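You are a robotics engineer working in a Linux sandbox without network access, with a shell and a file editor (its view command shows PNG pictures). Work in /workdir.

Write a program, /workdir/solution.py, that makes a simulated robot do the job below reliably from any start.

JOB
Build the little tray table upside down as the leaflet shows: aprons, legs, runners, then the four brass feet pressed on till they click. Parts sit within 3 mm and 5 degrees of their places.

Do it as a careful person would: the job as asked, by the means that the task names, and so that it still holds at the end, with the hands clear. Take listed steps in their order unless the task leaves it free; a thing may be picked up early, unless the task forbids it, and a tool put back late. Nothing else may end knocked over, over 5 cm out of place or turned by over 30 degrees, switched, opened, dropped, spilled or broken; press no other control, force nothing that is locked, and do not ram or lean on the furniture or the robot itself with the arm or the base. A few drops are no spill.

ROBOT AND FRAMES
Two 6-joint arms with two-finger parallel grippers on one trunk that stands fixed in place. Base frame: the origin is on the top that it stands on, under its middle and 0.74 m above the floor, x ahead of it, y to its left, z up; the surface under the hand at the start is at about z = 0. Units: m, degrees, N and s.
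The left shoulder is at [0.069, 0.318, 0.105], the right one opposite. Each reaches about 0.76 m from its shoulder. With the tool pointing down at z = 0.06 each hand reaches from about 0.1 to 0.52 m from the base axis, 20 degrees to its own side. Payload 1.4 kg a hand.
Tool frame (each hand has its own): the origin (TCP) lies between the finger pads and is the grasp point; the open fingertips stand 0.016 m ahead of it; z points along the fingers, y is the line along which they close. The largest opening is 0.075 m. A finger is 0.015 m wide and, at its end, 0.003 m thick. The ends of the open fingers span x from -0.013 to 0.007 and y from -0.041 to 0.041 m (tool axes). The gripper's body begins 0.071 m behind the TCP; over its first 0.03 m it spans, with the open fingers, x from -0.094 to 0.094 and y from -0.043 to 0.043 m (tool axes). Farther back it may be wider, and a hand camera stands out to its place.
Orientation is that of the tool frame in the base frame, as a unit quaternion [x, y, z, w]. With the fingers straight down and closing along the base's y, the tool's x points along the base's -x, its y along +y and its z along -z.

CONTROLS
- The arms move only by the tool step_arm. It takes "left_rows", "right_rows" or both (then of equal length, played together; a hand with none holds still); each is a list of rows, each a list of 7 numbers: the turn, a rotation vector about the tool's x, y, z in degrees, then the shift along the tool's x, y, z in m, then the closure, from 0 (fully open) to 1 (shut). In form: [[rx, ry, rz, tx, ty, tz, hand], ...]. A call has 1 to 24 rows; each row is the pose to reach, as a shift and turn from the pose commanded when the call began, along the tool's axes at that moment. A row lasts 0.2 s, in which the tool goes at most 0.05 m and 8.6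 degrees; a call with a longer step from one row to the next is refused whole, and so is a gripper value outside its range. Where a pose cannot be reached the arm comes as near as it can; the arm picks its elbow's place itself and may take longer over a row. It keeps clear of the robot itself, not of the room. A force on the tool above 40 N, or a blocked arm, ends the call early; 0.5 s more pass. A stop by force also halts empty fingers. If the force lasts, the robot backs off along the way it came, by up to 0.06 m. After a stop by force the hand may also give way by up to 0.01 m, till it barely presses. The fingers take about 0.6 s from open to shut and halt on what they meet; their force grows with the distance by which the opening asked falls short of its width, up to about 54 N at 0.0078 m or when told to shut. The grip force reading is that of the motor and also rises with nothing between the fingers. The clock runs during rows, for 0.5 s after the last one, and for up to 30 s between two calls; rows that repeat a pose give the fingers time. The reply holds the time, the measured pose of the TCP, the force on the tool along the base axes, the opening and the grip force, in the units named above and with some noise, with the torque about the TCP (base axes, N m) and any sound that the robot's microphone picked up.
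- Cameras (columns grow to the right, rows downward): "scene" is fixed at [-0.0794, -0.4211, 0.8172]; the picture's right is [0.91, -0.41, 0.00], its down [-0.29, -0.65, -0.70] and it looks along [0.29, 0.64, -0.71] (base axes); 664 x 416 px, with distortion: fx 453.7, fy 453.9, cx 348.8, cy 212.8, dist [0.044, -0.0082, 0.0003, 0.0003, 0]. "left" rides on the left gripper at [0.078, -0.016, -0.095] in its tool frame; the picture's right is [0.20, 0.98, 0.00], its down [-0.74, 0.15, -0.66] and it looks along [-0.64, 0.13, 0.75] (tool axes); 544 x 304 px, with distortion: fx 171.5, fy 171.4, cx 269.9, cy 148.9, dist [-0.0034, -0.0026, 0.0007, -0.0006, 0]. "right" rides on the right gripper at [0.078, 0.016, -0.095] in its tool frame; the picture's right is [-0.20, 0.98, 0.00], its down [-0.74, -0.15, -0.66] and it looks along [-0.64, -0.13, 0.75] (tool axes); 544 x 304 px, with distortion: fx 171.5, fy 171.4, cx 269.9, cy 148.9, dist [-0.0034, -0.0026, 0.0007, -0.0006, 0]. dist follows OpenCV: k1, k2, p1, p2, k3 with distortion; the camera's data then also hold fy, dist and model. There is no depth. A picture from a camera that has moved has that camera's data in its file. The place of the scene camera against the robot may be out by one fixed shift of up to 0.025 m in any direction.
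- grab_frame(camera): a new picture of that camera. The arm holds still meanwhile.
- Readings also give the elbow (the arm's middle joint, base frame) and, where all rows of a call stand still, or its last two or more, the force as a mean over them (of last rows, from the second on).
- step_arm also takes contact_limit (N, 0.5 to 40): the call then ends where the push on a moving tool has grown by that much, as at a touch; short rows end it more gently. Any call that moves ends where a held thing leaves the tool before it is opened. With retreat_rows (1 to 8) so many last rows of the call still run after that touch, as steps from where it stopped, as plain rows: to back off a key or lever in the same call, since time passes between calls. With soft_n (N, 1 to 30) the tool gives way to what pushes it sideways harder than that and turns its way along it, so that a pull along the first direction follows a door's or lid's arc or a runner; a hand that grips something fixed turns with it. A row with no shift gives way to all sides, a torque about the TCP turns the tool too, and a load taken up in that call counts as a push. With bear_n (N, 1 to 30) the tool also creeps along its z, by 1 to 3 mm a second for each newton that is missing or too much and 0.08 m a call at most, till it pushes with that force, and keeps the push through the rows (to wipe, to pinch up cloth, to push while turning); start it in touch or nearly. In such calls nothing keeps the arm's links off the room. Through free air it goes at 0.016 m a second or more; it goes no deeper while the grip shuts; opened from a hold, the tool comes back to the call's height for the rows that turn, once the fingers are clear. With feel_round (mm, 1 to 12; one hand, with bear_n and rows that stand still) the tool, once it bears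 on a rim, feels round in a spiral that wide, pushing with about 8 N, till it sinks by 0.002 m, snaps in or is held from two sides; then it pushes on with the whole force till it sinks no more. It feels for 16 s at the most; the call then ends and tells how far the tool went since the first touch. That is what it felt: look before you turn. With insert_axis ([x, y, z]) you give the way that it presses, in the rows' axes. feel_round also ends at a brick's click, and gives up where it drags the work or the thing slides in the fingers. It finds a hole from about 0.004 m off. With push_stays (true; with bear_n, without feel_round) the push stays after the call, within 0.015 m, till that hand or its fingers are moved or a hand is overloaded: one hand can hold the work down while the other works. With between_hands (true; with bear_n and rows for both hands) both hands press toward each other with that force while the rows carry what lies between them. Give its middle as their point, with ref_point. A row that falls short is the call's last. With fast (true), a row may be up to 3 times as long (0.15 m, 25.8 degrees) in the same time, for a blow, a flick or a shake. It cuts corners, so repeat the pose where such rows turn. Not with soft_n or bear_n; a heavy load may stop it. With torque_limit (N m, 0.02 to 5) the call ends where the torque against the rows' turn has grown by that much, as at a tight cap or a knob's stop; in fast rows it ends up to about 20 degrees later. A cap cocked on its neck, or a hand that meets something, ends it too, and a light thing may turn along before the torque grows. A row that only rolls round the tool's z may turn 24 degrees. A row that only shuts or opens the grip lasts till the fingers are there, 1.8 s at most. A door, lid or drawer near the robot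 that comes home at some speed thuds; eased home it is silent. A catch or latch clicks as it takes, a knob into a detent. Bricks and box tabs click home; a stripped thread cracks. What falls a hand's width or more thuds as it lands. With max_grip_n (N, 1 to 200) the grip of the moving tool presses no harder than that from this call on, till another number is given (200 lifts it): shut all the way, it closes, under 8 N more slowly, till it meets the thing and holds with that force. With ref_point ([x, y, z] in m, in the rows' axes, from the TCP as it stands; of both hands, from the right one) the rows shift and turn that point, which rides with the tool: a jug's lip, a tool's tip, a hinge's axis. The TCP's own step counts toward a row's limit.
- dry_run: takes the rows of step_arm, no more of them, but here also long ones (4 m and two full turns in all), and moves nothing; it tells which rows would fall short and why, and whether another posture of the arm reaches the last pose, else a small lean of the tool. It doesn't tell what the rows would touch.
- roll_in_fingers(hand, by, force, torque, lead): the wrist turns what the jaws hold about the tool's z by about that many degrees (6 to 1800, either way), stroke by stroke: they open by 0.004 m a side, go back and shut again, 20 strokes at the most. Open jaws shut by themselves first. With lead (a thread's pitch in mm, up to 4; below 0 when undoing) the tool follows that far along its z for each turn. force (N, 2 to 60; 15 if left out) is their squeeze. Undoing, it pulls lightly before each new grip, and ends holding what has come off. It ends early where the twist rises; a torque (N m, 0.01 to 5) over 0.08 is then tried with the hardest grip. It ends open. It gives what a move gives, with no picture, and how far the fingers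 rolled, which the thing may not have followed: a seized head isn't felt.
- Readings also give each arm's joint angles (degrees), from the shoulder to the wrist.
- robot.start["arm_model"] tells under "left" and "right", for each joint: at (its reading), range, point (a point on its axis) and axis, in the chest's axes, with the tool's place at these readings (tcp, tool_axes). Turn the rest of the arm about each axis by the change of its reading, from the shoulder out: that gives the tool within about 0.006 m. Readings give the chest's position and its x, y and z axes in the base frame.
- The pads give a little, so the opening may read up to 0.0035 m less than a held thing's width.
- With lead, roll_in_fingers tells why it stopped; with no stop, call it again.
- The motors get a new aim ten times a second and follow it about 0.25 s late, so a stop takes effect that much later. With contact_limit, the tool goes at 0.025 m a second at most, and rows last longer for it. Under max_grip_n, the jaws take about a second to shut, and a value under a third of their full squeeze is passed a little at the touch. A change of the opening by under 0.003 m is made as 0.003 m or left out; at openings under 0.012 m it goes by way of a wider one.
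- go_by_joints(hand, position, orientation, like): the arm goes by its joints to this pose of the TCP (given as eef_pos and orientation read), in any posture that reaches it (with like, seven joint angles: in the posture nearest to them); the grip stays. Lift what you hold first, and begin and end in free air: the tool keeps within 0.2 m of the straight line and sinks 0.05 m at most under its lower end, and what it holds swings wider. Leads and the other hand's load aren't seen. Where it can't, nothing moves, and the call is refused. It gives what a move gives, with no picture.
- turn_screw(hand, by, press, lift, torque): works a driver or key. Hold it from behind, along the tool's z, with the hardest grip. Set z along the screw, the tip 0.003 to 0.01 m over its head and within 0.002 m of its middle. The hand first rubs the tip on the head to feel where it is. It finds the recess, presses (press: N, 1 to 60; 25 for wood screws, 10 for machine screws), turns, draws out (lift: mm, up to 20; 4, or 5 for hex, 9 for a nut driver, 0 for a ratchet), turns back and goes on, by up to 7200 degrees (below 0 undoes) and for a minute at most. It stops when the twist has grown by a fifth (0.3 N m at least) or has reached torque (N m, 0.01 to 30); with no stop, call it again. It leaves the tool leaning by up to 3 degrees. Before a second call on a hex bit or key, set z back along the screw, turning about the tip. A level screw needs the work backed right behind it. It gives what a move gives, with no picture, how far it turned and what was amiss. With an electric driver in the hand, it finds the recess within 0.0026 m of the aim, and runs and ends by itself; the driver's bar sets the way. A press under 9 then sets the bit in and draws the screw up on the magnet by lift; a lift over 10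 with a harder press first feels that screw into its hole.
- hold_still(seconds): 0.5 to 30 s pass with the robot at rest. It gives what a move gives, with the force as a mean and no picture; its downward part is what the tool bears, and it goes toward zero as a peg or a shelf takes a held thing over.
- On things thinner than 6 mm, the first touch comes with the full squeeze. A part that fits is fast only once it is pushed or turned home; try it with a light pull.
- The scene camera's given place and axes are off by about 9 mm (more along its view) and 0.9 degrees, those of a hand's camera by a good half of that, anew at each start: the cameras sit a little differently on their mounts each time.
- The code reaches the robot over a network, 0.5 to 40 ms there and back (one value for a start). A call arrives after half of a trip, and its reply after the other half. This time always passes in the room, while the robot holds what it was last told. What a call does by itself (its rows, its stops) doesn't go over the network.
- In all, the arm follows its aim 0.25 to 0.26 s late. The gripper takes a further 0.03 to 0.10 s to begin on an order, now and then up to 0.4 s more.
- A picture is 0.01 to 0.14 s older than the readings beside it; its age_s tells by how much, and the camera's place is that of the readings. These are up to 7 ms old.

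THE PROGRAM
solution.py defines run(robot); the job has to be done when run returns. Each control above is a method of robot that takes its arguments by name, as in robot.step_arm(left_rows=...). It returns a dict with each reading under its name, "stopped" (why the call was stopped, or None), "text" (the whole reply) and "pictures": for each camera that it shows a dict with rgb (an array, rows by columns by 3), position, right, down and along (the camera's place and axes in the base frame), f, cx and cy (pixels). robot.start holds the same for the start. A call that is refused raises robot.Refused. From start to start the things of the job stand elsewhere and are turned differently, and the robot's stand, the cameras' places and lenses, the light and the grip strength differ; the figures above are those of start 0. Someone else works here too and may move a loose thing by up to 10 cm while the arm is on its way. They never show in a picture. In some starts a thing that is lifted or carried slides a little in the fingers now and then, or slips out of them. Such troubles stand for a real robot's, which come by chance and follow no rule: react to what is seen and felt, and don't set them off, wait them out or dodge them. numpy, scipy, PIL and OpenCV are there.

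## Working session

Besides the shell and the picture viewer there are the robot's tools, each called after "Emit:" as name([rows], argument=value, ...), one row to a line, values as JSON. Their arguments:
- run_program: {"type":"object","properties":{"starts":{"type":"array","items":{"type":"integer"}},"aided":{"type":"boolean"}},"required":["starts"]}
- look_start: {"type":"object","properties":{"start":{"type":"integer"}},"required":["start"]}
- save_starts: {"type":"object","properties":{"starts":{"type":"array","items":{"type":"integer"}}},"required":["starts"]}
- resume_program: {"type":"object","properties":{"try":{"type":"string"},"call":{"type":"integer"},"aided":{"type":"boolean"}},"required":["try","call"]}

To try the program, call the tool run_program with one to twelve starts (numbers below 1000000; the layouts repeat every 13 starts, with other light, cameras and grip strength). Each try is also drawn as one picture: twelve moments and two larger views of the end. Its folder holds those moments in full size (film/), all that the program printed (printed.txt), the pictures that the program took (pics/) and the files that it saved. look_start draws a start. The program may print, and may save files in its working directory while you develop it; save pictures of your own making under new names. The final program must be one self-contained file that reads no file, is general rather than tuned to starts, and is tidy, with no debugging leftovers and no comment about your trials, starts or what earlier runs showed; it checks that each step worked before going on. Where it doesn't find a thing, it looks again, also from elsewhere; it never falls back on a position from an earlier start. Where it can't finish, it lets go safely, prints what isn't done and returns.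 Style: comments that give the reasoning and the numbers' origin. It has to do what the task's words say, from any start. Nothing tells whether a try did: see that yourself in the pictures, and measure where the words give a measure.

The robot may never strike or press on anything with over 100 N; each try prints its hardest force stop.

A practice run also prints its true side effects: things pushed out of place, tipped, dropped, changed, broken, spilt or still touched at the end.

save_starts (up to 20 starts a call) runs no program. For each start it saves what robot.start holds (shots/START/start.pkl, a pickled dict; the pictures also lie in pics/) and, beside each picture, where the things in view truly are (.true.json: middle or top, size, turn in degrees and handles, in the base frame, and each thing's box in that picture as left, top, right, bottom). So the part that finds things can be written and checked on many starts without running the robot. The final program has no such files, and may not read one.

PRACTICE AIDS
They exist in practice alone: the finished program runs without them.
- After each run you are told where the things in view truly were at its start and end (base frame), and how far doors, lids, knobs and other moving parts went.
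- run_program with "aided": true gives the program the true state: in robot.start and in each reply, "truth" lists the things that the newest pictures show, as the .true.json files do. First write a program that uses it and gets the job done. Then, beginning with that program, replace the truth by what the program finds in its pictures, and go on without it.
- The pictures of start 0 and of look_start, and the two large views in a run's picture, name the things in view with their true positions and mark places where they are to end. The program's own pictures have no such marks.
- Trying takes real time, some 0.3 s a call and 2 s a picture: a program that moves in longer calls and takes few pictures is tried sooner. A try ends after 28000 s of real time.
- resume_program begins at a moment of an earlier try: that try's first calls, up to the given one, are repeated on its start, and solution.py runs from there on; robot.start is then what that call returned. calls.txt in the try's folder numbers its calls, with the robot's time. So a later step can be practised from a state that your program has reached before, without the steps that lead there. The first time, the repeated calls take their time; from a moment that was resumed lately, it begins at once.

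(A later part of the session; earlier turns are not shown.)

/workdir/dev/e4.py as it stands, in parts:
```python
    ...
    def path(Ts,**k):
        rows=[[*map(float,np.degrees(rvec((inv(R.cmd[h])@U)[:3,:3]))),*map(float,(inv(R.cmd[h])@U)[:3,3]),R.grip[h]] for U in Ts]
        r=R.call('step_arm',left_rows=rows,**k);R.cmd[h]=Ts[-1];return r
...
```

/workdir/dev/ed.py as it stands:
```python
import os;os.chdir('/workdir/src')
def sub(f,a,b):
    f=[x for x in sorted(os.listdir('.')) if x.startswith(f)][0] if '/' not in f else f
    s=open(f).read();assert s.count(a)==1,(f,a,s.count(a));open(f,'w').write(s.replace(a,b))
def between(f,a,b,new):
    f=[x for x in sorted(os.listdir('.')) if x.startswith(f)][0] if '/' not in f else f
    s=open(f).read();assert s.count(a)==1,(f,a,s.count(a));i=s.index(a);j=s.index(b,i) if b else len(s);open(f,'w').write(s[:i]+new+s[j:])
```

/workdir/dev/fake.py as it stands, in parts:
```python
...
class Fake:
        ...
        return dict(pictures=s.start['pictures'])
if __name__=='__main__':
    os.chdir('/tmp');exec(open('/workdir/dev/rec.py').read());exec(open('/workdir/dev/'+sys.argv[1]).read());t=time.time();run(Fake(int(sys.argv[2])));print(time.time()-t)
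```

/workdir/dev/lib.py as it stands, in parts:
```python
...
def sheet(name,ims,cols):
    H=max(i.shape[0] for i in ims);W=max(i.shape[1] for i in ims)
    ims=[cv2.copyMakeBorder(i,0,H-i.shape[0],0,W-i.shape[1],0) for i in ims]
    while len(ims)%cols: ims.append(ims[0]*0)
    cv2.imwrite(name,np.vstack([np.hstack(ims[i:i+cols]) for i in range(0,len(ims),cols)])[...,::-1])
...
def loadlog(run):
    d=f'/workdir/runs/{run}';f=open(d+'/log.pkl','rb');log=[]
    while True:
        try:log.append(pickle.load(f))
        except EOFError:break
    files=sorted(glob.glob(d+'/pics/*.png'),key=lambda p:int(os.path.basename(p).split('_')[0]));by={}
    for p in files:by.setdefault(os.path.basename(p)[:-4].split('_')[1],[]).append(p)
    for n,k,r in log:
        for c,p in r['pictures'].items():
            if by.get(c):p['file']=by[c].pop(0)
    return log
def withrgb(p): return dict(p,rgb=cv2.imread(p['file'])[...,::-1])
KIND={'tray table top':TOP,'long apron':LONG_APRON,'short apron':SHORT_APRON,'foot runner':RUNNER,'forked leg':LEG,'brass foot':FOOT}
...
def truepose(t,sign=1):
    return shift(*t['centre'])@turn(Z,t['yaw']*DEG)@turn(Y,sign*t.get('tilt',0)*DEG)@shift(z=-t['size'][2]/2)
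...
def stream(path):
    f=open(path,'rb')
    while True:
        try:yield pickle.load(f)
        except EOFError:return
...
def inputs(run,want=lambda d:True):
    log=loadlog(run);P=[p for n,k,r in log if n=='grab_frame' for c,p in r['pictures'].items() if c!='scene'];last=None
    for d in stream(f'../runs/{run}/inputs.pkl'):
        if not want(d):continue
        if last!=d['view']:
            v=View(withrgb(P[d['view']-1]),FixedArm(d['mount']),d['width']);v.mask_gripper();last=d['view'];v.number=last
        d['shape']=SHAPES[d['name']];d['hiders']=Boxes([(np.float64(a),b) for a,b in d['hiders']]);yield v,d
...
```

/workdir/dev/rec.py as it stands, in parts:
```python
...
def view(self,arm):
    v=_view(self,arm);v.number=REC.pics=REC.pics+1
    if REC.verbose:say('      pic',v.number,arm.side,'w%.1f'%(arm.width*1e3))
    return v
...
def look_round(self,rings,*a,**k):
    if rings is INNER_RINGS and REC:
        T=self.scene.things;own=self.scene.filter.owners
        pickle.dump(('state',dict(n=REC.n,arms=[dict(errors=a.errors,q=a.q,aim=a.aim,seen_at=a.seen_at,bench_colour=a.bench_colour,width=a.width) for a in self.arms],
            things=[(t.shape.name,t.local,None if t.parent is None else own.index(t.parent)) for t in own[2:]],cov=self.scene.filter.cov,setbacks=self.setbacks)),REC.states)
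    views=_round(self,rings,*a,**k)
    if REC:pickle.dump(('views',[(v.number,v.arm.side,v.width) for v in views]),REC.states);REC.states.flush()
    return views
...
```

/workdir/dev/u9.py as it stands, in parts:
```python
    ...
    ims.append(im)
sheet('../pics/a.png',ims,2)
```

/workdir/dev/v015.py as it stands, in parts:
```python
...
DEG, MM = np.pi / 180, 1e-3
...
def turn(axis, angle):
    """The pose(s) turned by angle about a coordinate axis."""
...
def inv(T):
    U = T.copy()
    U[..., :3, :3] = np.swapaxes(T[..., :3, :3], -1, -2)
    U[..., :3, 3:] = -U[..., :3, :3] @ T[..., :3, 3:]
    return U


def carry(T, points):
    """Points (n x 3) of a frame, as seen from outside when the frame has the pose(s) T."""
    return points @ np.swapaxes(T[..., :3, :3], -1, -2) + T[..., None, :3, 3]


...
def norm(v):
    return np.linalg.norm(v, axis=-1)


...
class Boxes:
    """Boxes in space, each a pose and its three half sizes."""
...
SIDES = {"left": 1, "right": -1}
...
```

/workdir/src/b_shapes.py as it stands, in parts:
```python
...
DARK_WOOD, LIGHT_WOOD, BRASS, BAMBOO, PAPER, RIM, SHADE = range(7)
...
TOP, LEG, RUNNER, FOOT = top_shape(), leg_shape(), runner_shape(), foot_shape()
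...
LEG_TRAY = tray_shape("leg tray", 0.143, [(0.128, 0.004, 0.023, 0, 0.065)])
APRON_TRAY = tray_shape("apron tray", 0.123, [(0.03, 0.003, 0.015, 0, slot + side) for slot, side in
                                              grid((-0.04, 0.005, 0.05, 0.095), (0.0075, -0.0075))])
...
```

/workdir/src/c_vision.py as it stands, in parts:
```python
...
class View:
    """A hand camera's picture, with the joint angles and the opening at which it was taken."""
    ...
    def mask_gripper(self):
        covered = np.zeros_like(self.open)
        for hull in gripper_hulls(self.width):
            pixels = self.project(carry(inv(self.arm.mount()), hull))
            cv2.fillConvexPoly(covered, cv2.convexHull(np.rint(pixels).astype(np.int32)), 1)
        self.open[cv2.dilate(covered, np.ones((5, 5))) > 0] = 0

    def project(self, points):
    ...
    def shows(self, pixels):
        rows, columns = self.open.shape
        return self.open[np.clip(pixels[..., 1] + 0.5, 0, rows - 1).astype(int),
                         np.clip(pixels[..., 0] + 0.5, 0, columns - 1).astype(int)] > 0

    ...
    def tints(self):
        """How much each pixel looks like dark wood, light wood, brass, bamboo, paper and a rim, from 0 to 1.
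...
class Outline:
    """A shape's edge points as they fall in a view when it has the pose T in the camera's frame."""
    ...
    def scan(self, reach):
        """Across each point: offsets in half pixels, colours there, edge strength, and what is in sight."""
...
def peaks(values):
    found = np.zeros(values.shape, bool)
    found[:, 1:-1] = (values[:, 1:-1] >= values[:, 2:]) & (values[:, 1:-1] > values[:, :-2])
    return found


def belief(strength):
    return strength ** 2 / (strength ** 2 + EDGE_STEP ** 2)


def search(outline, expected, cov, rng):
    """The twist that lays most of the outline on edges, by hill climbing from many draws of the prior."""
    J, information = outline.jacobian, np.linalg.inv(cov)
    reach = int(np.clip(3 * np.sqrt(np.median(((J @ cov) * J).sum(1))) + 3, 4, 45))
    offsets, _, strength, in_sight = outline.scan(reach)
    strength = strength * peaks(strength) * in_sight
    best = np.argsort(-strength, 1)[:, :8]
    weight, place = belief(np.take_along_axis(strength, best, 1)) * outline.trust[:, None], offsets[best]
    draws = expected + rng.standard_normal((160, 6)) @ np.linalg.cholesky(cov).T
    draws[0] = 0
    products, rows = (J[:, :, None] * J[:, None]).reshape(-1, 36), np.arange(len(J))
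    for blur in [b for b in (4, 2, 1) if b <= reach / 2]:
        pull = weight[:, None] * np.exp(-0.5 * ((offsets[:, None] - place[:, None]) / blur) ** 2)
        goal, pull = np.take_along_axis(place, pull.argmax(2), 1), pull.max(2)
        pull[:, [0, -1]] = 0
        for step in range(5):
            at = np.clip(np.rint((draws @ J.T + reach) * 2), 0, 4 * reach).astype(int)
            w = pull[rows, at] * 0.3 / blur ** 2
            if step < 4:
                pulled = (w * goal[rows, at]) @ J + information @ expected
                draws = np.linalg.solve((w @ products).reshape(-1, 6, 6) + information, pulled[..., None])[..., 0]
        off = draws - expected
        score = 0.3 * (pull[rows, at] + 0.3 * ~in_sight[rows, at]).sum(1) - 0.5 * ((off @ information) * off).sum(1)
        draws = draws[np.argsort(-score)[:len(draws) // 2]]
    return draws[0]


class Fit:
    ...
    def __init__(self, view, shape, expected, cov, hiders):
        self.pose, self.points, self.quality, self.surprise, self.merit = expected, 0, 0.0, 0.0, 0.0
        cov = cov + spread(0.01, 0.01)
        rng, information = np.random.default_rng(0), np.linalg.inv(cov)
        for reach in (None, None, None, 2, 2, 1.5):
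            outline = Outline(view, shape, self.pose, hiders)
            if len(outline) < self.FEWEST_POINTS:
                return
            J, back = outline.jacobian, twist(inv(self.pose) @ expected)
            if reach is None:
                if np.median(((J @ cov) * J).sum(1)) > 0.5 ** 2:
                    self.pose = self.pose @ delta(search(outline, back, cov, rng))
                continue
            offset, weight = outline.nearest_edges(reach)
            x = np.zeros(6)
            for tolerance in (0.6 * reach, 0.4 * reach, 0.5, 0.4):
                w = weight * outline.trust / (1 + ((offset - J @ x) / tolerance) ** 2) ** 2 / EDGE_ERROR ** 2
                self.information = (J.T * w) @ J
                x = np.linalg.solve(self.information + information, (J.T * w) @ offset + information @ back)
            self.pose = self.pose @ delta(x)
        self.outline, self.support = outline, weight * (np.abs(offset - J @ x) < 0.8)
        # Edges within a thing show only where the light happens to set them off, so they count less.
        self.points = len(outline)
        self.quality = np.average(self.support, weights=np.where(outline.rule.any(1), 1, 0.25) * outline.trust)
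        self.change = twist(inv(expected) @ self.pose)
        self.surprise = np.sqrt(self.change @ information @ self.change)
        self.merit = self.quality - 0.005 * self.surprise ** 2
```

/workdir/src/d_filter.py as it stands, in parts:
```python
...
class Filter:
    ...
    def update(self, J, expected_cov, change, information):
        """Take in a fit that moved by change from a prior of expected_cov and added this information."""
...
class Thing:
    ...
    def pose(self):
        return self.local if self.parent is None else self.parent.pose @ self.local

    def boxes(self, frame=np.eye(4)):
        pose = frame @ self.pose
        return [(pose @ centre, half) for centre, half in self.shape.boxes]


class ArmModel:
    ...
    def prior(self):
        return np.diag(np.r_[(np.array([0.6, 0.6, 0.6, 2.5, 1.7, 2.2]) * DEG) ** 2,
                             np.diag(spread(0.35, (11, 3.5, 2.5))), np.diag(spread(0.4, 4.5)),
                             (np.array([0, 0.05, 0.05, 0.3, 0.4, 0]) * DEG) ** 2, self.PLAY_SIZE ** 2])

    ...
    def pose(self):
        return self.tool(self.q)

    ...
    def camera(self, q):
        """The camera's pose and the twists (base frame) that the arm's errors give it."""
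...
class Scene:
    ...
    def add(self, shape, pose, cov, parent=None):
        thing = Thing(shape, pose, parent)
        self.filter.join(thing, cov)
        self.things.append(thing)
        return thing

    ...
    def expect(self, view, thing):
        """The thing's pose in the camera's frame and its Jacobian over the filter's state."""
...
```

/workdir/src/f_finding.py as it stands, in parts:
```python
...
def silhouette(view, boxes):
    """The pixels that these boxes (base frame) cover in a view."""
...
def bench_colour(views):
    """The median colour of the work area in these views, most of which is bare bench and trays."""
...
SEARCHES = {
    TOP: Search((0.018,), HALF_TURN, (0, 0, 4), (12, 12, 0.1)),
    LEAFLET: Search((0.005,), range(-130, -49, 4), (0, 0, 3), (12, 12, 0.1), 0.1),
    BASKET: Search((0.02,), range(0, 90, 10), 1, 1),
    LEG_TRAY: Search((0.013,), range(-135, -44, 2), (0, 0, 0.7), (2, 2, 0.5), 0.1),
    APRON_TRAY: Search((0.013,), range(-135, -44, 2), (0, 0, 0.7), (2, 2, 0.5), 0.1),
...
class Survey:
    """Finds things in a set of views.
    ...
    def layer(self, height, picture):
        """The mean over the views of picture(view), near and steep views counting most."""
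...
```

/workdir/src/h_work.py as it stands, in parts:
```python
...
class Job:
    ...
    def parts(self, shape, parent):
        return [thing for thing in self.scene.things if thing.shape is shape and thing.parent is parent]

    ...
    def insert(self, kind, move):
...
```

Emit:
run_program(starts=[39,42,43,46], aided=true)

```text
start 39: the program crashed; ended at 306 s after 157 calls; force stops 0; side effects: soban runner1 is still touched; picture: runs/018_start39/film.png
truly, at the start (base frame, m): tray table top middle [0.295, 0.228, 0.009], turned -95.0 degrees; long apron middle [0.36, -0.065, 0.021], turned -90.0 degrees; short apron middle [0.458, -0.07, 0.016], turned 81.0 degrees; foot runner middle [0.208, 0.591, 0.019], turned 93.0 degrees; long apron middle [0.405, -0.065, 0.021], turned -90.0 degrees; short apron middle [0.315, -0.065, 0.021], turned -90.0 degrees; foot runner middle [0.214, -0.099, 0.019], turned 106.0 degrees; forked leg middle [0.375, 0.65, 0.064], turned -90.0 degrees; forked leg middle [0.375, 0.58, 0.064], turned -90.0 degrees; forked leg middle [0.375, 0.51, 0.064], turned -90.0 degrees; forked leg middle [0.375, 0.44, 0.064], turned -90.0 degrees; brass foot middle [0.258, 0.63, 0.012], turned -22.0 degrees; brass foot middle [0.325, 0.559, 0.012], turned 100.0 degrees; brass foot middle [0.202, 0.42, 0.012], turned 34.0 degrees; brass foot middle [0.32, 0.44, 0.012], turned -120.0 degrees; patchwork cloth middle [0.329, -0.333, 0.024], its own corners [[0.332, -0.345, 0.006], [0.3, -0.449, 0.006], [0.359, -0.296, 0.031], [0.298, -0.28, 0.014]], 15% lying open
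truly, at the end (base frame, m): tray table top middle [0.295, 0.228, 0.009], turned -95.0 degrees; long apron middle [0.395, 0.081, 0.004], turned 3.0 degrees; short apron middle [0.458, -0.07, 0.016], turned 81.0 degrees; foot runner middle [0.208, 0.591, 0.019], turned 93.0 degrees; long apron middle [0.405, -0.065, 0.021], turned -90.0 degrees; foot runner middle [0.231, 0.203, 0.173], turned 97.0 degrees; forked leg middle [0.41, 0.366, 0.011], turned -20.0 degrees; brass foot middle [0.258, 0.63, 0.012], turned -22.0 degrees; brass foot middle [0.202, 0.42, 0.012], turned 34.0 degrees; brass foot middle [0.346, 0.368, 0.009], turned -9.0 degrees; apron tray middle [0.31, -0.065, 0.008], turned -90.0 degrees; tray table leaflet middle [0.584, 0.231, 0.133], turned -86.0 degrees; leg tray middle [0.31, 0.545, 0.012], turned -90.0 degrees; flat bamboo basket middle [0.305, -0.345, 0.018], turned -90.0 degrees; patchwork cloth middle [0.329, -0.333, 0.024], its own corners [[0.332, -0.345, 0.006], [0.3, -0.449, 0.006], [0.359, -0.296, 0.031], [0.298, -0.28, 0.014]], 15% lying open
Traceback (most recent call last):
  File "solution.py", line 2046, in run
    job.look_round(INNER_RINGS);job.look_round(OUTER_RING)
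    ~~~~~~~~~~~~~~^^^^^^^^^^^^^
  File "solution.py", line 2013, in look_round
    views=_round(self,rings,*a,**k)
  File "solution.py", line 1556, in look_round
    if self.travel_to_first(arm, aims, TALLEST):
       ~~~~~~~~~~~~~~~~~~~~^^^^^^^^^^^^^^^^^^^^
  File "solution.py", line 1468, in travel_to_first
    self.travel(arm, usable[0], floor)
    ~~~~~~~~~~~^^^^^^^^^^^^^^^^^^^^^^^
  File "solution.py", line 1460, in travel
    arm.glide(arm.route(aim, self.surroundings(arm, floor), self.rng))
    ~~~~~~~~~^^^^^^^^^^^^^^^^^^^^^^^^^^^^^^^^^^^^^^^^^^^^^^^^^^^^^^^^^
  File "solution.py", line 1002, in glide
    self.play(np.vstack([self.between(a, b, stride) for a, b in zip(stops, stops[1:])]))
    ~~~~~~~~~^^^^^^^^^^^^^^^^^^^^^^^^^^^^^^^^^^^^^^^^^^^^^^^^^^^^^^^^^^^^^^^^^^^^^^^^^^^
  File "solution.py", line 963, in play
    raise Trouble(f"the {self.side} arm stopped short ({self.reply['stopped'] or 'out of reach'})")
<run_path>.Trouble: the left arm stopped short (out of reach)

start 42: the program crashed; ended at 284 s after 145 calls; force stops 0; side effects: soban runner1 is still touched; picture: runs/018_start42/film.png
truly, at the start (base frame, m): tray table top middle [0.289, 0.239, 0.009], turned -88.0 degrees; long apron middle [0.341, -0.046, 0.021], turned -87.0 degrees; short apron middle [0.27, -0.065, 0.021], turned -90.0 degrees; foot runner middle [0.176, 0.455, 0.019], turned -27.0 degrees; long apron middle [0.45, -0.009, 0.016], turned -86.0 degrees; short apron middle [0.315, -0.065, 0.021], turned -90.0 degrees; foot runner middle [0.22, -0.065, 0.019], turned -90.0 degrees; forked leg middle [0.375, 0.65, 0.064], turned -90.0 degrees; forked leg middle [0.375, 0.58, 0.064], turned -90.0 degrees; forked leg middle [0.375, 0.51, 0.064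], turned -90.0 degrees; forked leg middle [0.375, 0.44, 0.064], turned -90.0 degrees; brass foot middle [0.24, 0.707, 0.007], turned -87.0 degrees; brass foot middle [0.332, 0.563, 0.012], turned 179.0 degrees; brass foot middle [0.306, 0.473, 0.012], turned 19.0 degrees; patchwork cloth middle [0.329, -0.333, 0.024], its own corners [[0.332, -0.345, 0.006], [0.3, -0.449, 0.006], [0.359, -0.296, 0.031], [0.298, -0.28, 0.014]], 15% lying open; flat bamboo basket middle [0.305, -0.345, 0.018], turned -90.0 degrees
truly, at the end (base frame, m): tray table top middle [0.289, 0.239, 0.009], turned -88.0 degrees; long apron middle [0.39, 0.133, 0.021], turned 34.0 degrees; short apron middle [0.27, -0.065, 0.021], turned -90.0 degrees; foot runner middle [0.176, 0.455, 0.018], turned -27.0 degrees; long apron middle [0.45, -0.009, 0.016], turned -86.0 degrees; short apron middle [0.315, -0.065, 0.021], turned -90.0 degrees; foot runner middle [0.169, 0.376, 0.135], turned -34.0 degrees; forked leg middle [0.375, 0.65, 0.064], turned -90.0 degrees; forked leg middle [0.375, 0.58, 0.064], turned -90.0 degrees; forked leg middle [0.375, 0.51, 0.064], turned -90.0 degrees; forked leg middle [0.35, 0.333, 0.028], turned 5.0 degrees; brass foot middle [0.24, 0.707, 0.007], turned -87.0 degrees; brass foot middle [0.426, 0.538, 0.012], turned 103.0 degrees; brass foot middle [0.325, 0.509, 0.012], turned -103.0 degrees; leg tray middle [0.31, 0.545, 0.012], turned -90.0 degrees; flat bamboo basket middle [0.305, -0.345, 0.018], turned -90.0 degrees
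Traceback (most recent call last):
  File "solution.py", line 2046, in run
    job.look_round(INNER_RINGS);job.look_round(OUTER_RING)
    ~~~~~~~~~~~~~~^^^^^^^^^^^^^
  File "solution.py", line 2013, in look_round
    views=_round(self,rings,*a,**k)
  File "solution.py", line 1556, in look_round
    if self.travel_to_first(arm, aims, TALLEST):
       ~~~~~~~~~~~~~~~~~~~~^^^^^^^^^^^^^^^^^^^^
  File "solution.py", line 1468, in travel_to_first
    self.travel(arm, usable[0], floor)
    ~~~~~~~~~~~^^^^^^^^^^^^^^^^^^^^^^^
  File "solution.py", line 1460, in travel
    arm.glide(arm.route(aim, self.surroundings(arm, floor), self.rng))
    ~~~~~~~~~^^^^^^^^^^^^^^^^^^^^^^^^^^^^^^^^^^^^^^^^^^^^^^^^^^^^^^^^^
  File "solution.py", line 1002, in glide
    self.play(np.vstack([self.between(a, b, stride) for a, b in zip(stops, stops[1:])]))
    ~~~~~~~~~^^^^^^^^^^^^^^^^^^^^^^^^^^^^^^^^^^^^^^^^^^^^^^^^^^^^^^^^^^^^^^^^^^^^^^^^^^^
  File "solution.py", line 963, in play
    raise Trouble(f"the {self.side} arm stopped short ({self.reply['stopped'] or 'out of reach'})")
<run_path>.Trouble: the left arm stopped short (out of reach)

start 43: the program ran to its end; ended at 1031 s after 560 calls; force stops 0; side effects: none; picture: runs/018_start43/film.png
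truly, at the start (base frame, m): tray table top middle [0.276, -0.179, 0.009], turned -157.0 degrees; long apron middle [0.36, -0.465, 0.021], turned -90.0 degrees; short apron middle [0.27, -0.465, 0.021], turned -90.0 degrees; foot runner middle [0.218, 0.079, 0.019], turned -105.0 degrees; long apron middle [0.405, -0.465, 0.021], turned -90.0 degrees; short apron middle [0.456, -0.373, 0.016], turned 90.0 degrees; foot runner middle [0.196, -0.493, 0.019], turned -120.0 degrees; forked leg middle [0.382, 0.252, 0.064], turned -91.0 degrees; forked leg middle [0.381, 0.182, 0.064], turned -91.0 degrees; forked leg middle [0.38, 0.112, 0.064], turned -91.0 degrees; forked leg middle [0.38, 0.042, 0.064], turned -91.0 degrees; brass foot middle [0.456, 0.295, 0.007], turned -76.0 degrees; brass foot middle [0.31, 0.155, 0.012], turned -157.0 degrees; brass foot middle [0.329, 0.086, 0.012], turned -148.0 degrees; brass foot middle [0.277, 0.114, 0.012], turned 24.0 degrees; leg tray middle [0.316, 0.147, 0.012], turned -91.0 degrees
truly, at the end (base frame, m): tray table top middle [0.276, -0.179, 0.009], turned -158.0 degrees; long apron middle [0.36, -0.465, 0.021], turned -90.0 degrees; foot runner middle [0.252, 0.014, 0.02], turned -75.0 degrees; long apron middle [0.254, -0.068, 0.026], turned 77.0 degrees; short apron middle [0.47, -0.38, 0.004], turned 95.0 degrees; foot runner middle [0.345, -0.324, 0.006], turned -180.0 degrees; forked leg middle [0.286, -0.177, 0.029], turned -159.0 degrees; forked leg middle [0.346, -0.184, 0.029], turned -178.0 degrees; forked leg middle [0.177, -0.054, 0.011], turned 61.0 degrees; forked leg middle [0.38, 0.042, 0.064], turned -91.0 degrees; brass foot middle [0.417, -0.036, 0.009], turned -177.0 degrees; brass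 foot middle [0.157, 0.03, 0.007], turned 112.0 degrees; brass foot middle [0.327, 0.024, 0.012], turned 81.0 degrees; brass foot middle [0.472, -0.053, 0.009], turned -59.0 degrees; tray table leaflet middle [0.59, -0.122, 0.133], turned -88.0 degrees; leg tray middle [0.316, 0.147, 0.012], turned -91.0 degrees

start 46: the program ran to its end; ended at 987 s after 557 calls; force stops 0; side effects: none; picture: runs/018_start46/film.png
truly, at the start (base frame, m): tray table top middle [0.294, 0.121, 0.009], turned -88.0 degrees; long apron middle [0.36, -0.165, 0.021], turned -90.0 degrees; short apron middle [0.452, -0.008, 0.016], turned -80.0 degrees; foot runner middle [0.208, 0.488, 0.019], turned -113.0 degrees; long apron middle [0.405, -0.165, 0.021], turned -90.0 degrees; short apron middle [0.315, -0.165, 0.021], turned -90.0 degrees; foot runner middle [0.182, -0.212, 0.019], turned -101.0 degrees; forked leg middle [0.365, 0.559, 0.064], turned -88.0 degrees; forked leg middle [0.367, 0.489, 0.064], turned -88.0 degrees; forked leg middle [0.37, 0.419, 0.064], turned -88.0 degrees; forked leg middle [0.373, 0.349, 0.064], turned -88.0 degrees; brass foot middle [0.452, 0.535, 0.007], turned 173.0 degrees; brass foot middle [0.439, 0.264, 0.007], turned 120.0 degrees; brass foot middle [0.475, 0.439, 0.007], turned 70.0 degrees; brass foot middle [0.318, 0.451, 0.012], turned 118.0 degrees; patchwork cloth middle [0.329, -0.433, 0.024], its own corners [[0.332, -0.445, 0.006], [0.3, -0.549, 0.006], [0.359, -0.396, 0.031], [0.298, -0.38, 0.014]], 15% lying open
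truly, at the end (base frame, m): tray table top middle [0.294, 0.121, 0.009], turned -88.0 degrees; long apron middle [0.271, -0.15, 0.021], turned -96.0 degrees; short apron middle [0.468, -0.013, 0.004], turned -85.0 degrees; foot runner middle [0.203, 0.483, 0.019], turned -107.0 degrees; long apron middle [0.423, 0.008, 0.014], turned -109.0 degrees; short apron middle [0.314, -0.165, 0.021], turned -90.0 degrees; foot runner middle [0.252, -0.084, 0.022], turned -158.0 degrees; forked leg middle [0.365, 0.559, 0.064], turned -88.0 degrees; forked leg middle [0.459, 0.459, 0.018], turned -101.0 degrees; forked leg middle [0.415, 0.324, 0.023], turned 114.0 degrees; forked leg middle [0.408, 0.411, 0.017], turned 17.0 degrees; brass foot middle [0.429, 0.194, 0.007], turned 141.0 degrees; brass foot middle [0.341, 0.103, 0.025], turned 87.0 degrees; brass foot middle [0.17, -0.165, 0.007], turned -21.0 degrees; brass foot middle [0.244, 0.472, 0.012], turned 98.0 degrees; leg tray middle [0.304, 0.452, 0.012], turned -88.0 degrees
```

```bash
cd /workdir/dev; for r in 39 42; do ./L 018_start$r 120 | tail -12; done; for r in 43 46; do ./L 018_start$r | grep "DROP\|TROUBLE\|!!\|FOOT"; done; python - <<'E'
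from lib import *
for run in ('018_start43','018_start46'):
    last=None
    for i,(n,k,r) in enumerate(loadlog(run)):
        for t in r.get('truth') or []:
            if t['name']=='short apron' and t['centre'][0]>.44:
                if last!=(t['centre'],t.get('tilt')):print(run,i,t['centre'],t['yaw'],t.get('tilt'))
                last=(t['centre'],t.get('tilt'))
E
```

```text
 120  240.9 check foot 39 0.66 True 0.42 257.0
 124  250.0 check foot 43 0.7 True 0.49 493.0
 124  250.0 over part [1.14 1.49]
 126  254.3 at part [ 0.2124 -0.5053  0.6555]
 131  263.9  !! step_arm thud None
 131  263.9 DROPPED foot 24 32 [342.96 345.34 131.25]
 135  269.7 check runner 201 0.68 True 0.92 3656.0
 138  275.7 check runner 161 0.7 True 0.9 5113.0
 138  275.7 over part [-0.91 -0.23]
 140  280.0 at part [-0.42 -0.36 -1.15]
 142  283.5 at part [-0.01  1.46 -0.05]
 147  292.1 DROPPED runner 25 33 [342.04 178.8  161.22]
 121  244.5 check foot 42 0.77 True 0.47 527.0
 121  244.5 over part [-0.38  1.81]
 123  248.6 at part [ 0.0409 -0.1308 -0.254 ]
 127  253.6 DROPPED foot 6 20 [293.99 506.99 106.05]
 132  261.8 check runner 213 0.73 True 0.91 3924.0
 135  267.7 check runner 158 0.69 True 0.88 5825.0
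 135  267.7 over part [0.3078 0.5448]
 137  272.0 at part [ 0.33 -0.99  0.49]
 142  278.4 DROPPED runner 14 15 [317.44  97.5  141.72]
  95  202.0 DROPPED long apron 0 44 [ 361.82 -451.51   95.8 ]
 111  233.0 DROPPED leg 27 29 [ 169.33 -152.08   69.15]
 132  276.2  !! step_arm thud None
 132  276.2 DROPPED foot 23 27 [ 369.2  -201.14  166.08]
 145  297.5  !! step_arm thud None
 145  297.5 DROPPED runner 8 23 [263.76  -1.78 156.51]
 232  446.0 DROPPED short apron 3 29 [ 424.39 -378.24   95.36]
 248  478.7  !! step_arm thud None
 248  478.7 DROPPED leg 26 28 [ 334.28 -106.7    73.95]
 264  505.0  !! step_arm thud None
 264  505.0 DROPPED foot 15 28 [ 76.73  97.8  175.96]
 277  526.3 DROPPED foot 9 26 [297.48  25.2   63.2 ]
 363  682.5 DROPPED long apron 26 43 [ 240.87 -102.3   121.75]
 379  709.4 DROPPED short apron 5 33 [ 332.67 -328.94  160.49]
 395  739.6 DROPPED leg 19 25 [310.6  -70.71 101.93]
 411  770.9  !! step_arm thud None
 411  770.9 DROPPED runner 18 24 [ 360.78 -241.92  162.9 ]
 425  796.5  !! step_arm thud None
 425  796.5 DROPPED foot 10 13 [321.6  -89.78 156.7 ]
 497  919.9 FOOT {'name': 'brass foot', 'centre': [0.417, -0.036, 0.009], 'size': [0.018, 0.018, 0.013], 'yaw': -177.0, 'tilt': 88, 'foot_top_z': [-0.
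 515  958.8 FOOT {'name': 'brass foot', 'centre': [0.157, 0.03, 0.007], 'size': [0.018, 0.018, 0.013], 'yaw': 112.0, 'tilt': 0, 'foot_top_z': [0.0, 0.
 529  981.8 FOOT {'name': 'brass foot', 'centre': [0.327, 0.024, 0.012], 'size': [0.018, 0.018, 0.013], 'yaw': 81.0, 'tilt': 180, 'foot_top_z': [0.005
 545 1011.1 FOOT {'name': 'brass foot', 'centre': [0.472, -0.053, 0.009], 'size': [0.018, 0.018, 0.013], 'yaw': -59.0, 'tilt': 88, 'foot_top_z': [-0.0
  95  199.2 DROPPED long apron 11 16 [280.45  87.74  62.61]
 111  229.7 DROPPED leg 0 5 [375.16 259.96  59.83]
 128  262.1 DROPPED foot 10 45 [261.02 436.18  95.89]
 142  282.0  !! step_arm None stopped in row 1 (left hand): the held thing left the tool; the commanded pose is now the measured one
 142  282.0 TROUBLE the left arm stopped short (stopped in row 1 (left hand): the held thing left the tool; the commanded pose is now the measured one
 230  427.0 TROUBLE the fingers missed a short apron
 247  460.4  !! step_arm thud None
 247  460.4 DROPPED leg 14 18 [365.55 219.08  76.79]
 263  486.6  !! step_arm thud None
 263  486.6 DROPPED foot 20 26 [208.44   5.71 183.74]
 276  506.9 DROPPED foot 7 10 [235.83  38.87 150.46]
 360  652.6 DROPPED long apron 7 20 [ 273.47 -166.79  125.94]
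 375  675.1 TROUBLE the fingers missed a short apron
 391  705.1 DROPPED leg 2 19 [456.32 365.86 119.96]
 404  726.8 DROPPED runner 7 11 [278.47 -86.15  96.64]
 406  729.3 TROUBLE the left arm stopped short (out of reach)
 422  757.4  !! step_arm thud None
 422  757.4 DROPPED foot 11 19 [353.13 101.12 132.34]
 496  878.9 FOOT {'name': 'brass foot', 'centre': [0.429, 0.194, 0.007], 'size': [0.018, 0.018, 0.013], 'yaw': 141.0, 'tilt': 0, 'foot_top_z': [0.0, 0
 511  906.2 FOOT {'name': 'brass foot', 'centre': [0.341, 0.103, 0.025], 'size': [0.018, 0.018, 0.013], 'yaw': 87.0, 'tilt': 0, 'foot_top_z': [0.018, 
 525  927.6 FOOT {'name': 'brass foot', 'centre': [0.17, -0.165, 0.007], 'size': [0.018, 0.018, 0.013], 'yaw': -21.0, 'tilt': 0, 'foot_top_z': [0.0, 0
 541  961.5 FOOT {'name': 'brass foot', 'centre': [0.244, 0.472, 0.012], 'size': [0.018, 0.018, 0.013], 'yaw': 98.0, 'tilt': 180, 'foot_top_z': [0.005
018_start43 0 [0.456, -0.373, 0.016] 90.0 0
018_start43 229 [0.456, -0.373, 0.016] 90.0 1
018_start43 230 [0.457, -0.373, 0.052] 90.0 1
018_start43 232 [0.47, -0.38, 0.004] 95.0 90
018_start46 0 [0.452, -0.008, 0.016] -80.0 0
018_start46 95 [0.468, -0.013, 0.004] -85.0 90
```

```bash
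cd /workdir/dev && cat > rs.py <<'E'
# a job restored at one of a run's surveys
from lib import *
import lib
from fake import Fake
ALL={s.name:s for s in SEARCHES}
NAMES={**KIND,'leg tray':LEG_TRAY,'apron tray':APRON_TRAY}
def states(run):
    out=[]
    for k,d in stream(f'../runs/{run}/states.pkl'):
        if k=='state':out.append([d])
        else:out[-1].append(d)
    return out
def restore(run,i,log=None):
    log=log or loadlog(run);st,*groups=states(run)[i]
    R=Fake(0);R.start=dict(log[0][2]);R.dry_run=lambda **k:dict(text='ok');R.go_by_joints=lambda **k:dict(R.start,stopped=None)
    J=Job(R);arms={a.side:a for a in J.arms};own=J.scene.filter.owners
    for a,d in zip(J.arms,st['arms']):vars(a).update(d);a.sent=a.aim
    for n,P,par in st['things']:J.scene.add(ALL[n],P,np.eye(6))
    for t,(n,P,par) in zip(own[2:],st['things']):
        t.parent=None if par is None else own[par]
        if par is not None and par<2:own[par].held=t
    J.scene.filter.cov=st['cov'];J.setbacks=st['setbacks'];J.top=(J.parts(TOP,None)+[None])[0]
    P=[(p,r.get('truth') or []) for n,k,r in log if n=='grab_frame' for c,p in r['pictures'].items() if c!='scene'];G=[];J.truth=[]
    for g in groups:
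        G.append([])
        for n,s,w in g:
            v=View(withrgb(P[n-1][0]),arms[s],w);v.mask_gripper();v.number=n;G[-1].append(v)
            J.truth+=[t for t in P[n-1][1] if not any(o['name']==t['name'] and norm(np.subtract(o['centre'],t['centre']))<.004 for o in J.truth)]
    for a in J.arms:
        if a.bench_colour is None:a.bench_colour=bench_colour([v for v in G[0] if v.arm is a])
        a.q=a.aim=a.sent=np.array([90*SIDES[a.side],-5,80,80,0,0])*DEG
    J.groups=G;it=iter(G);J.look_round=lambda rings:list(next(it,[]));J.views=[v for g in G for v in g]
    return J
def tofix(J):
    t=truepose([t for t in J.truth if t['name']=='tray table top'][0])
    if (inv(J.top.pose)@t)[0,0]<0:t=t@turn(Z,np.pi)
    return t@inv(J.top.pose)
def crops(J,c,n=4,size=.085,out=300,things=()):
    rows=[]
    def px(v,p):s=carry(inv(v.arm.camera(v.q)[0]),p[None]);return v.project(s)[0],s[0]
    ok=[v for v in J.views if px(v,c)[1][2]>.03 and v.shows(px(v,c)[0][None])[0]]
    for v in sorted(ok,key=lambda v:norm(px(v,c)[1]))[:n]:
        u,s=px(v,c);k=out/(2*size*171/s[2]);M=np.array([[k,0,out/2-k*u[0]],[0,k,out/2-k*u[1]]])
        im=cv2.warpAffine(np.clip(v.rgb,0,255).astype('u1'),M,(out,out),flags=cv2.INTER_CUBIC)
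        for t in things:
            o=Outline(v,t.shape,inv(v.arm.camera(v.q)[0])@t.pose,Boxes([]))
            for p in o.pixel:cv2.circle(im,tuple(((M@np.r_[p,1])*16).astype(int)),10,(0,255,0),-1,cv2.LINE_AA,4)
        cv2.putText(im,str(v.number),(3,16),0,.5,(255,255,0),1);rows.append(im)
    return rows+[np.zeros((out,out,3),'u1')]*(n-len(rows))
if __name__=='__main__':
    ims=[]
    for a in sys.argv[2:]:
        run,i=a.split(':');J=restore(run,int(i));F=inv(tofix(J))
        for t in J.truth:
            if sys.argv[1] in t['name'] and t['name'] in KIND and t.get('tilt',0)>10:
                print(t);ims+=crops(J,carry(F,np.array([t['centre']]))[0],6,.02 if 'brass' in t['name'] else .11 if 'long' in t['name'] else .085)
    sheet('../pics/a.png',ims,6)
E
python rs.py "forked" 018_start43:3 018_start46:3
```

```text
{'name': 'forked leg', 'centre': [0.286, -0.177, 0.029], 'size': [0.022, 0.022, 0.117], 'yaw': -159.0, 'tilt': 92, 'foot_top_z': [0.016, 0.041]}
{'name': 'forked leg', 'centre': [0.346, -0.184, 0.029], 'size': [0.022, 0.022, 0.117], 'yaw': -178.0, 'tilt': 92, 'foot_top_z': [0.016, 0.041]}
{'name': 'forked leg', 'centre': [0.177, -0.054, 0.011], 'size': [0.022, 0.022, 0.117], 'yaw': 61.0, 'tilt': 92, 'foot_top_z': [-0.002, 0.023]}
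{'name': 'forked leg', 'centre': [0.459, 0.459, 0.018], 'size': [0.022, 0.022, 0.117], 'yaw': -101.0, 'tilt': 103, 'foot_top_z': [-0.007, 0.043]}
{'name': 'forked leg', 'centre': [0.415, 0.324, 0.023], 'size': [0.022, 0.022, 0.117], 'yaw': 114.0, 'tilt': 92, 'foot_top_z': [0.009, 0.037]}
{'name': 'forked leg', 'centre': [0.408, 0.411, 0.017], 'size': [0.022, 0.022, 0.117], 'yaw': 17.0, 'tilt': 95, 'foot_top_z': [-0.001, 0.036]}
```

View /workdir/pics/a.png

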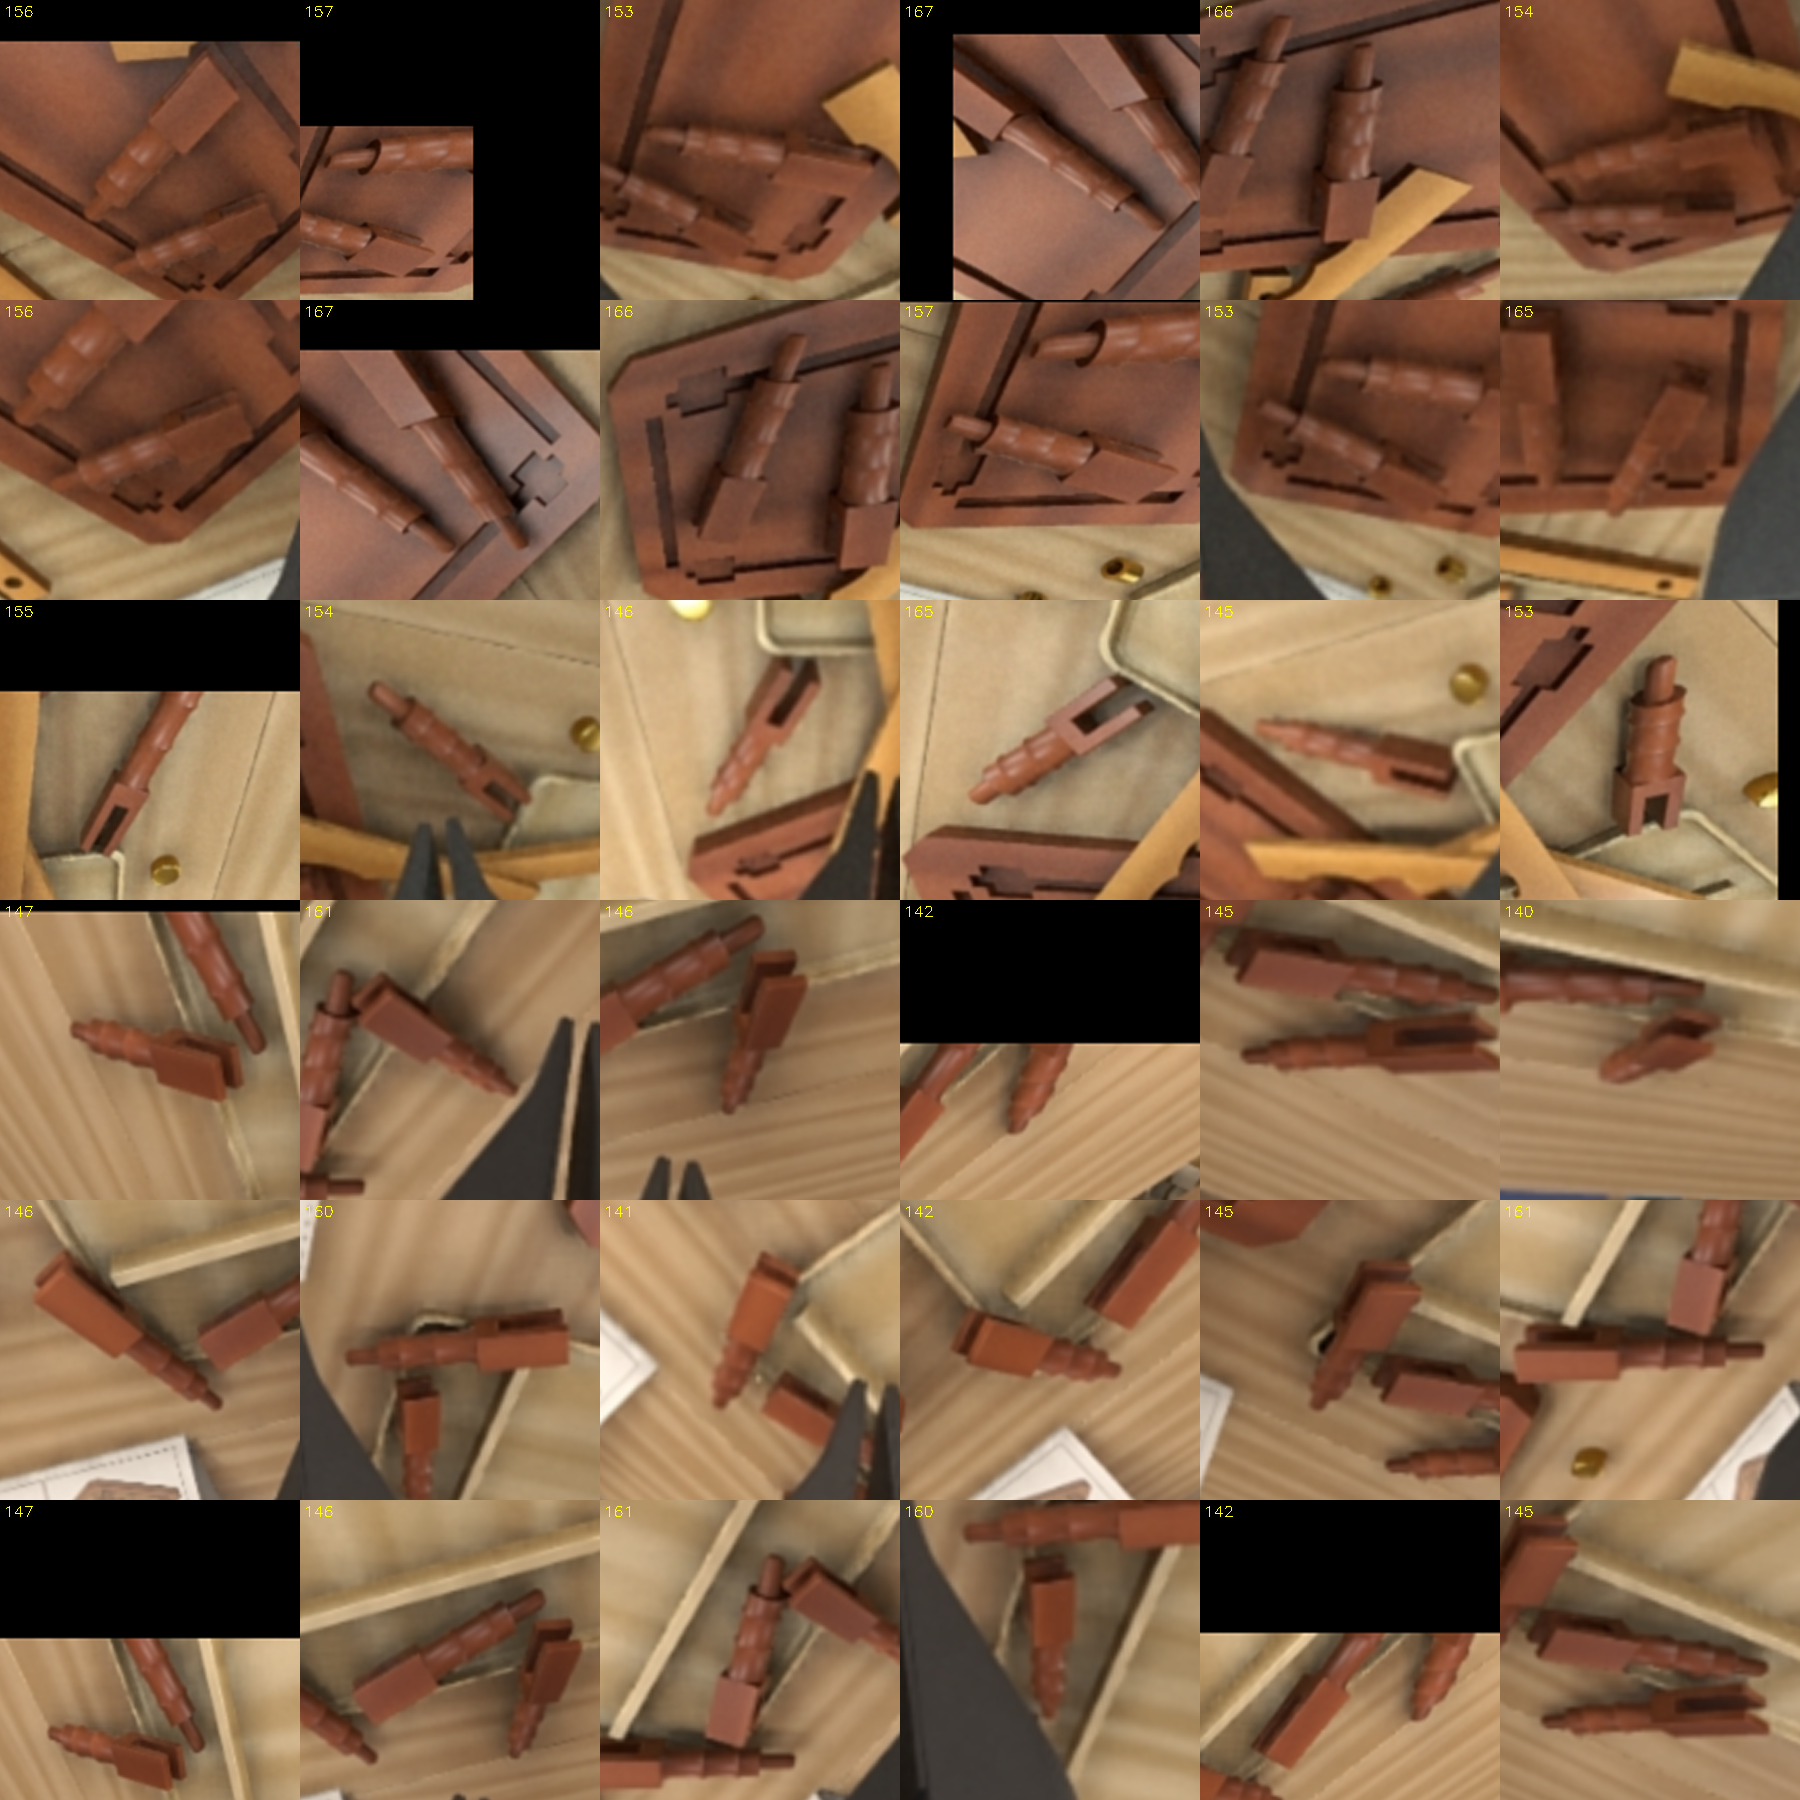

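```bash
cd /workdir/dev && cat > /tmp/p2.py <<'E'
import sys;sys.path.insert(0,'/workdir/dev')
from ed import *
sub('c','''def search(outline, expected, cov, rng):
    """The twist that lays most of the outline on edges, by hill climbing from many draws of the prior."""
    J, information = outline.jacobian, np.linalg.inv(cov)
    reach = int(np.clip(3 * np.sqrt(np.median(((J @ cov) * J).sum(1))) + 3, 4, 45))
    offsets, _, strength, in_sight = outline.scan(reach)
    strength = strength * peaks(strength) * in_sight
    best = np.argsort(-strength, 1)[:, :8]
    weight, place = belief(np.take_along_axis(strength, best, 1)) * outline.trust[:, None], offsets[best]
''','''def search(outlines, expected, cov, rng):
    """The twist that lays most of the outlines on edges, by hill climbing from many draws of the prior."""
    J, information = np.vstack([outline.jacobian for outline in outlines]), np.linalg.inv(cov)
    reach = int(np.clip(3 * np.sqrt(np.median(((J @ cov) * J).sum(1))) + 3, 4, 45))
    (offsets, *_), _, strength, in_sight = zip(*(outline.scan(reach) for outline in outlines))
    strength, in_sight = np.vstack(strength), np.vstack(in_sight)
    strength = strength * peaks(strength) * in_sight
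    best, trust = np.argsort(-strength, 1)[:, :8], np.concatenate([outline.trust for outline in outlines])
    weight, place = belief(np.take_along_axis(strength, best, 1)) * trust[:, None], offsets[best]
''')
sub('c','search(outline, back, cov, rng)','search([outline], back, cov, rng)')
E
python /tmp/p2.py
cat > f1.py <<'E'
from rs import *
def rough(view):
    L=np.log(view.rgb[...,0]+view.rgb[...,1]+8)
    d=np.abs(cv2.GaussianBlur(L,(0,0),.7)-cv2.GaussianBlur(L,(0,0),1.6))
    return cv2.GaussianBlur(np.minimum(d,.03),(0,0),1.)/.03
ims=[]
for a in sys.argv[1:]:
    run,i=a.split(':');J=restore(run,int(i));O=Survey(J.scene,J.views)
    def pic(view):
        bare=silhouette(view,J.top.boxes())&~silhouette(view,[b for t in J.scene.things if t.parent is J.top for b in t.boxes()])
        bare=np.uint8(bare&(view.tints[...,DARK_WOOD]>.1))
        for p in Outline(view,TOP,J.scene.expect(view,J.top)[0],Boxes([])).pixel:cv2.circle(bare,np.int32(np.rint(p)).tolist(),2,0,-1)
        return np.float32(rough(view)*cv2.erode(bare,np.ones((5,5))))
    c=J.top.pose[:2,3]/.002+(0,460);c=c.astype(int);sl=np.s_[max(0,c[0]-90):c[0]+90,c[1]-90:c[1]+90]
    for h in (.03,.04):ims.append(cv2.resize(np.uint8(np.clip(O.layer(h,pic)[sl]*500,0,255))[...,None].repeat(3,2),None,fx=2,fy=2))
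    ims.append(cv2.resize(np.uint8(np.clip(np.stack([O.layer(.03,lambda v:v.rgb[...,k].copy())[sl] for k in range(3)],-1),0,255)),None,fx=2,fy=2))
    v=min(J.views,key=lambda v:norm(J.scene.expect(v,J.top)[0][:2,3])+(J.scene.expect(v,J.top)[0][2,3]<0));ims.append(np.uint8(np.clip(pic(v)*255,0,255))[...,None].repeat(3,2))
sheet('../pics/a.png',ims,4)
E
python f1.py 018_start43:1 018_start43:2 018_start43:3 018_start46:3
```

```text
(no output)
```

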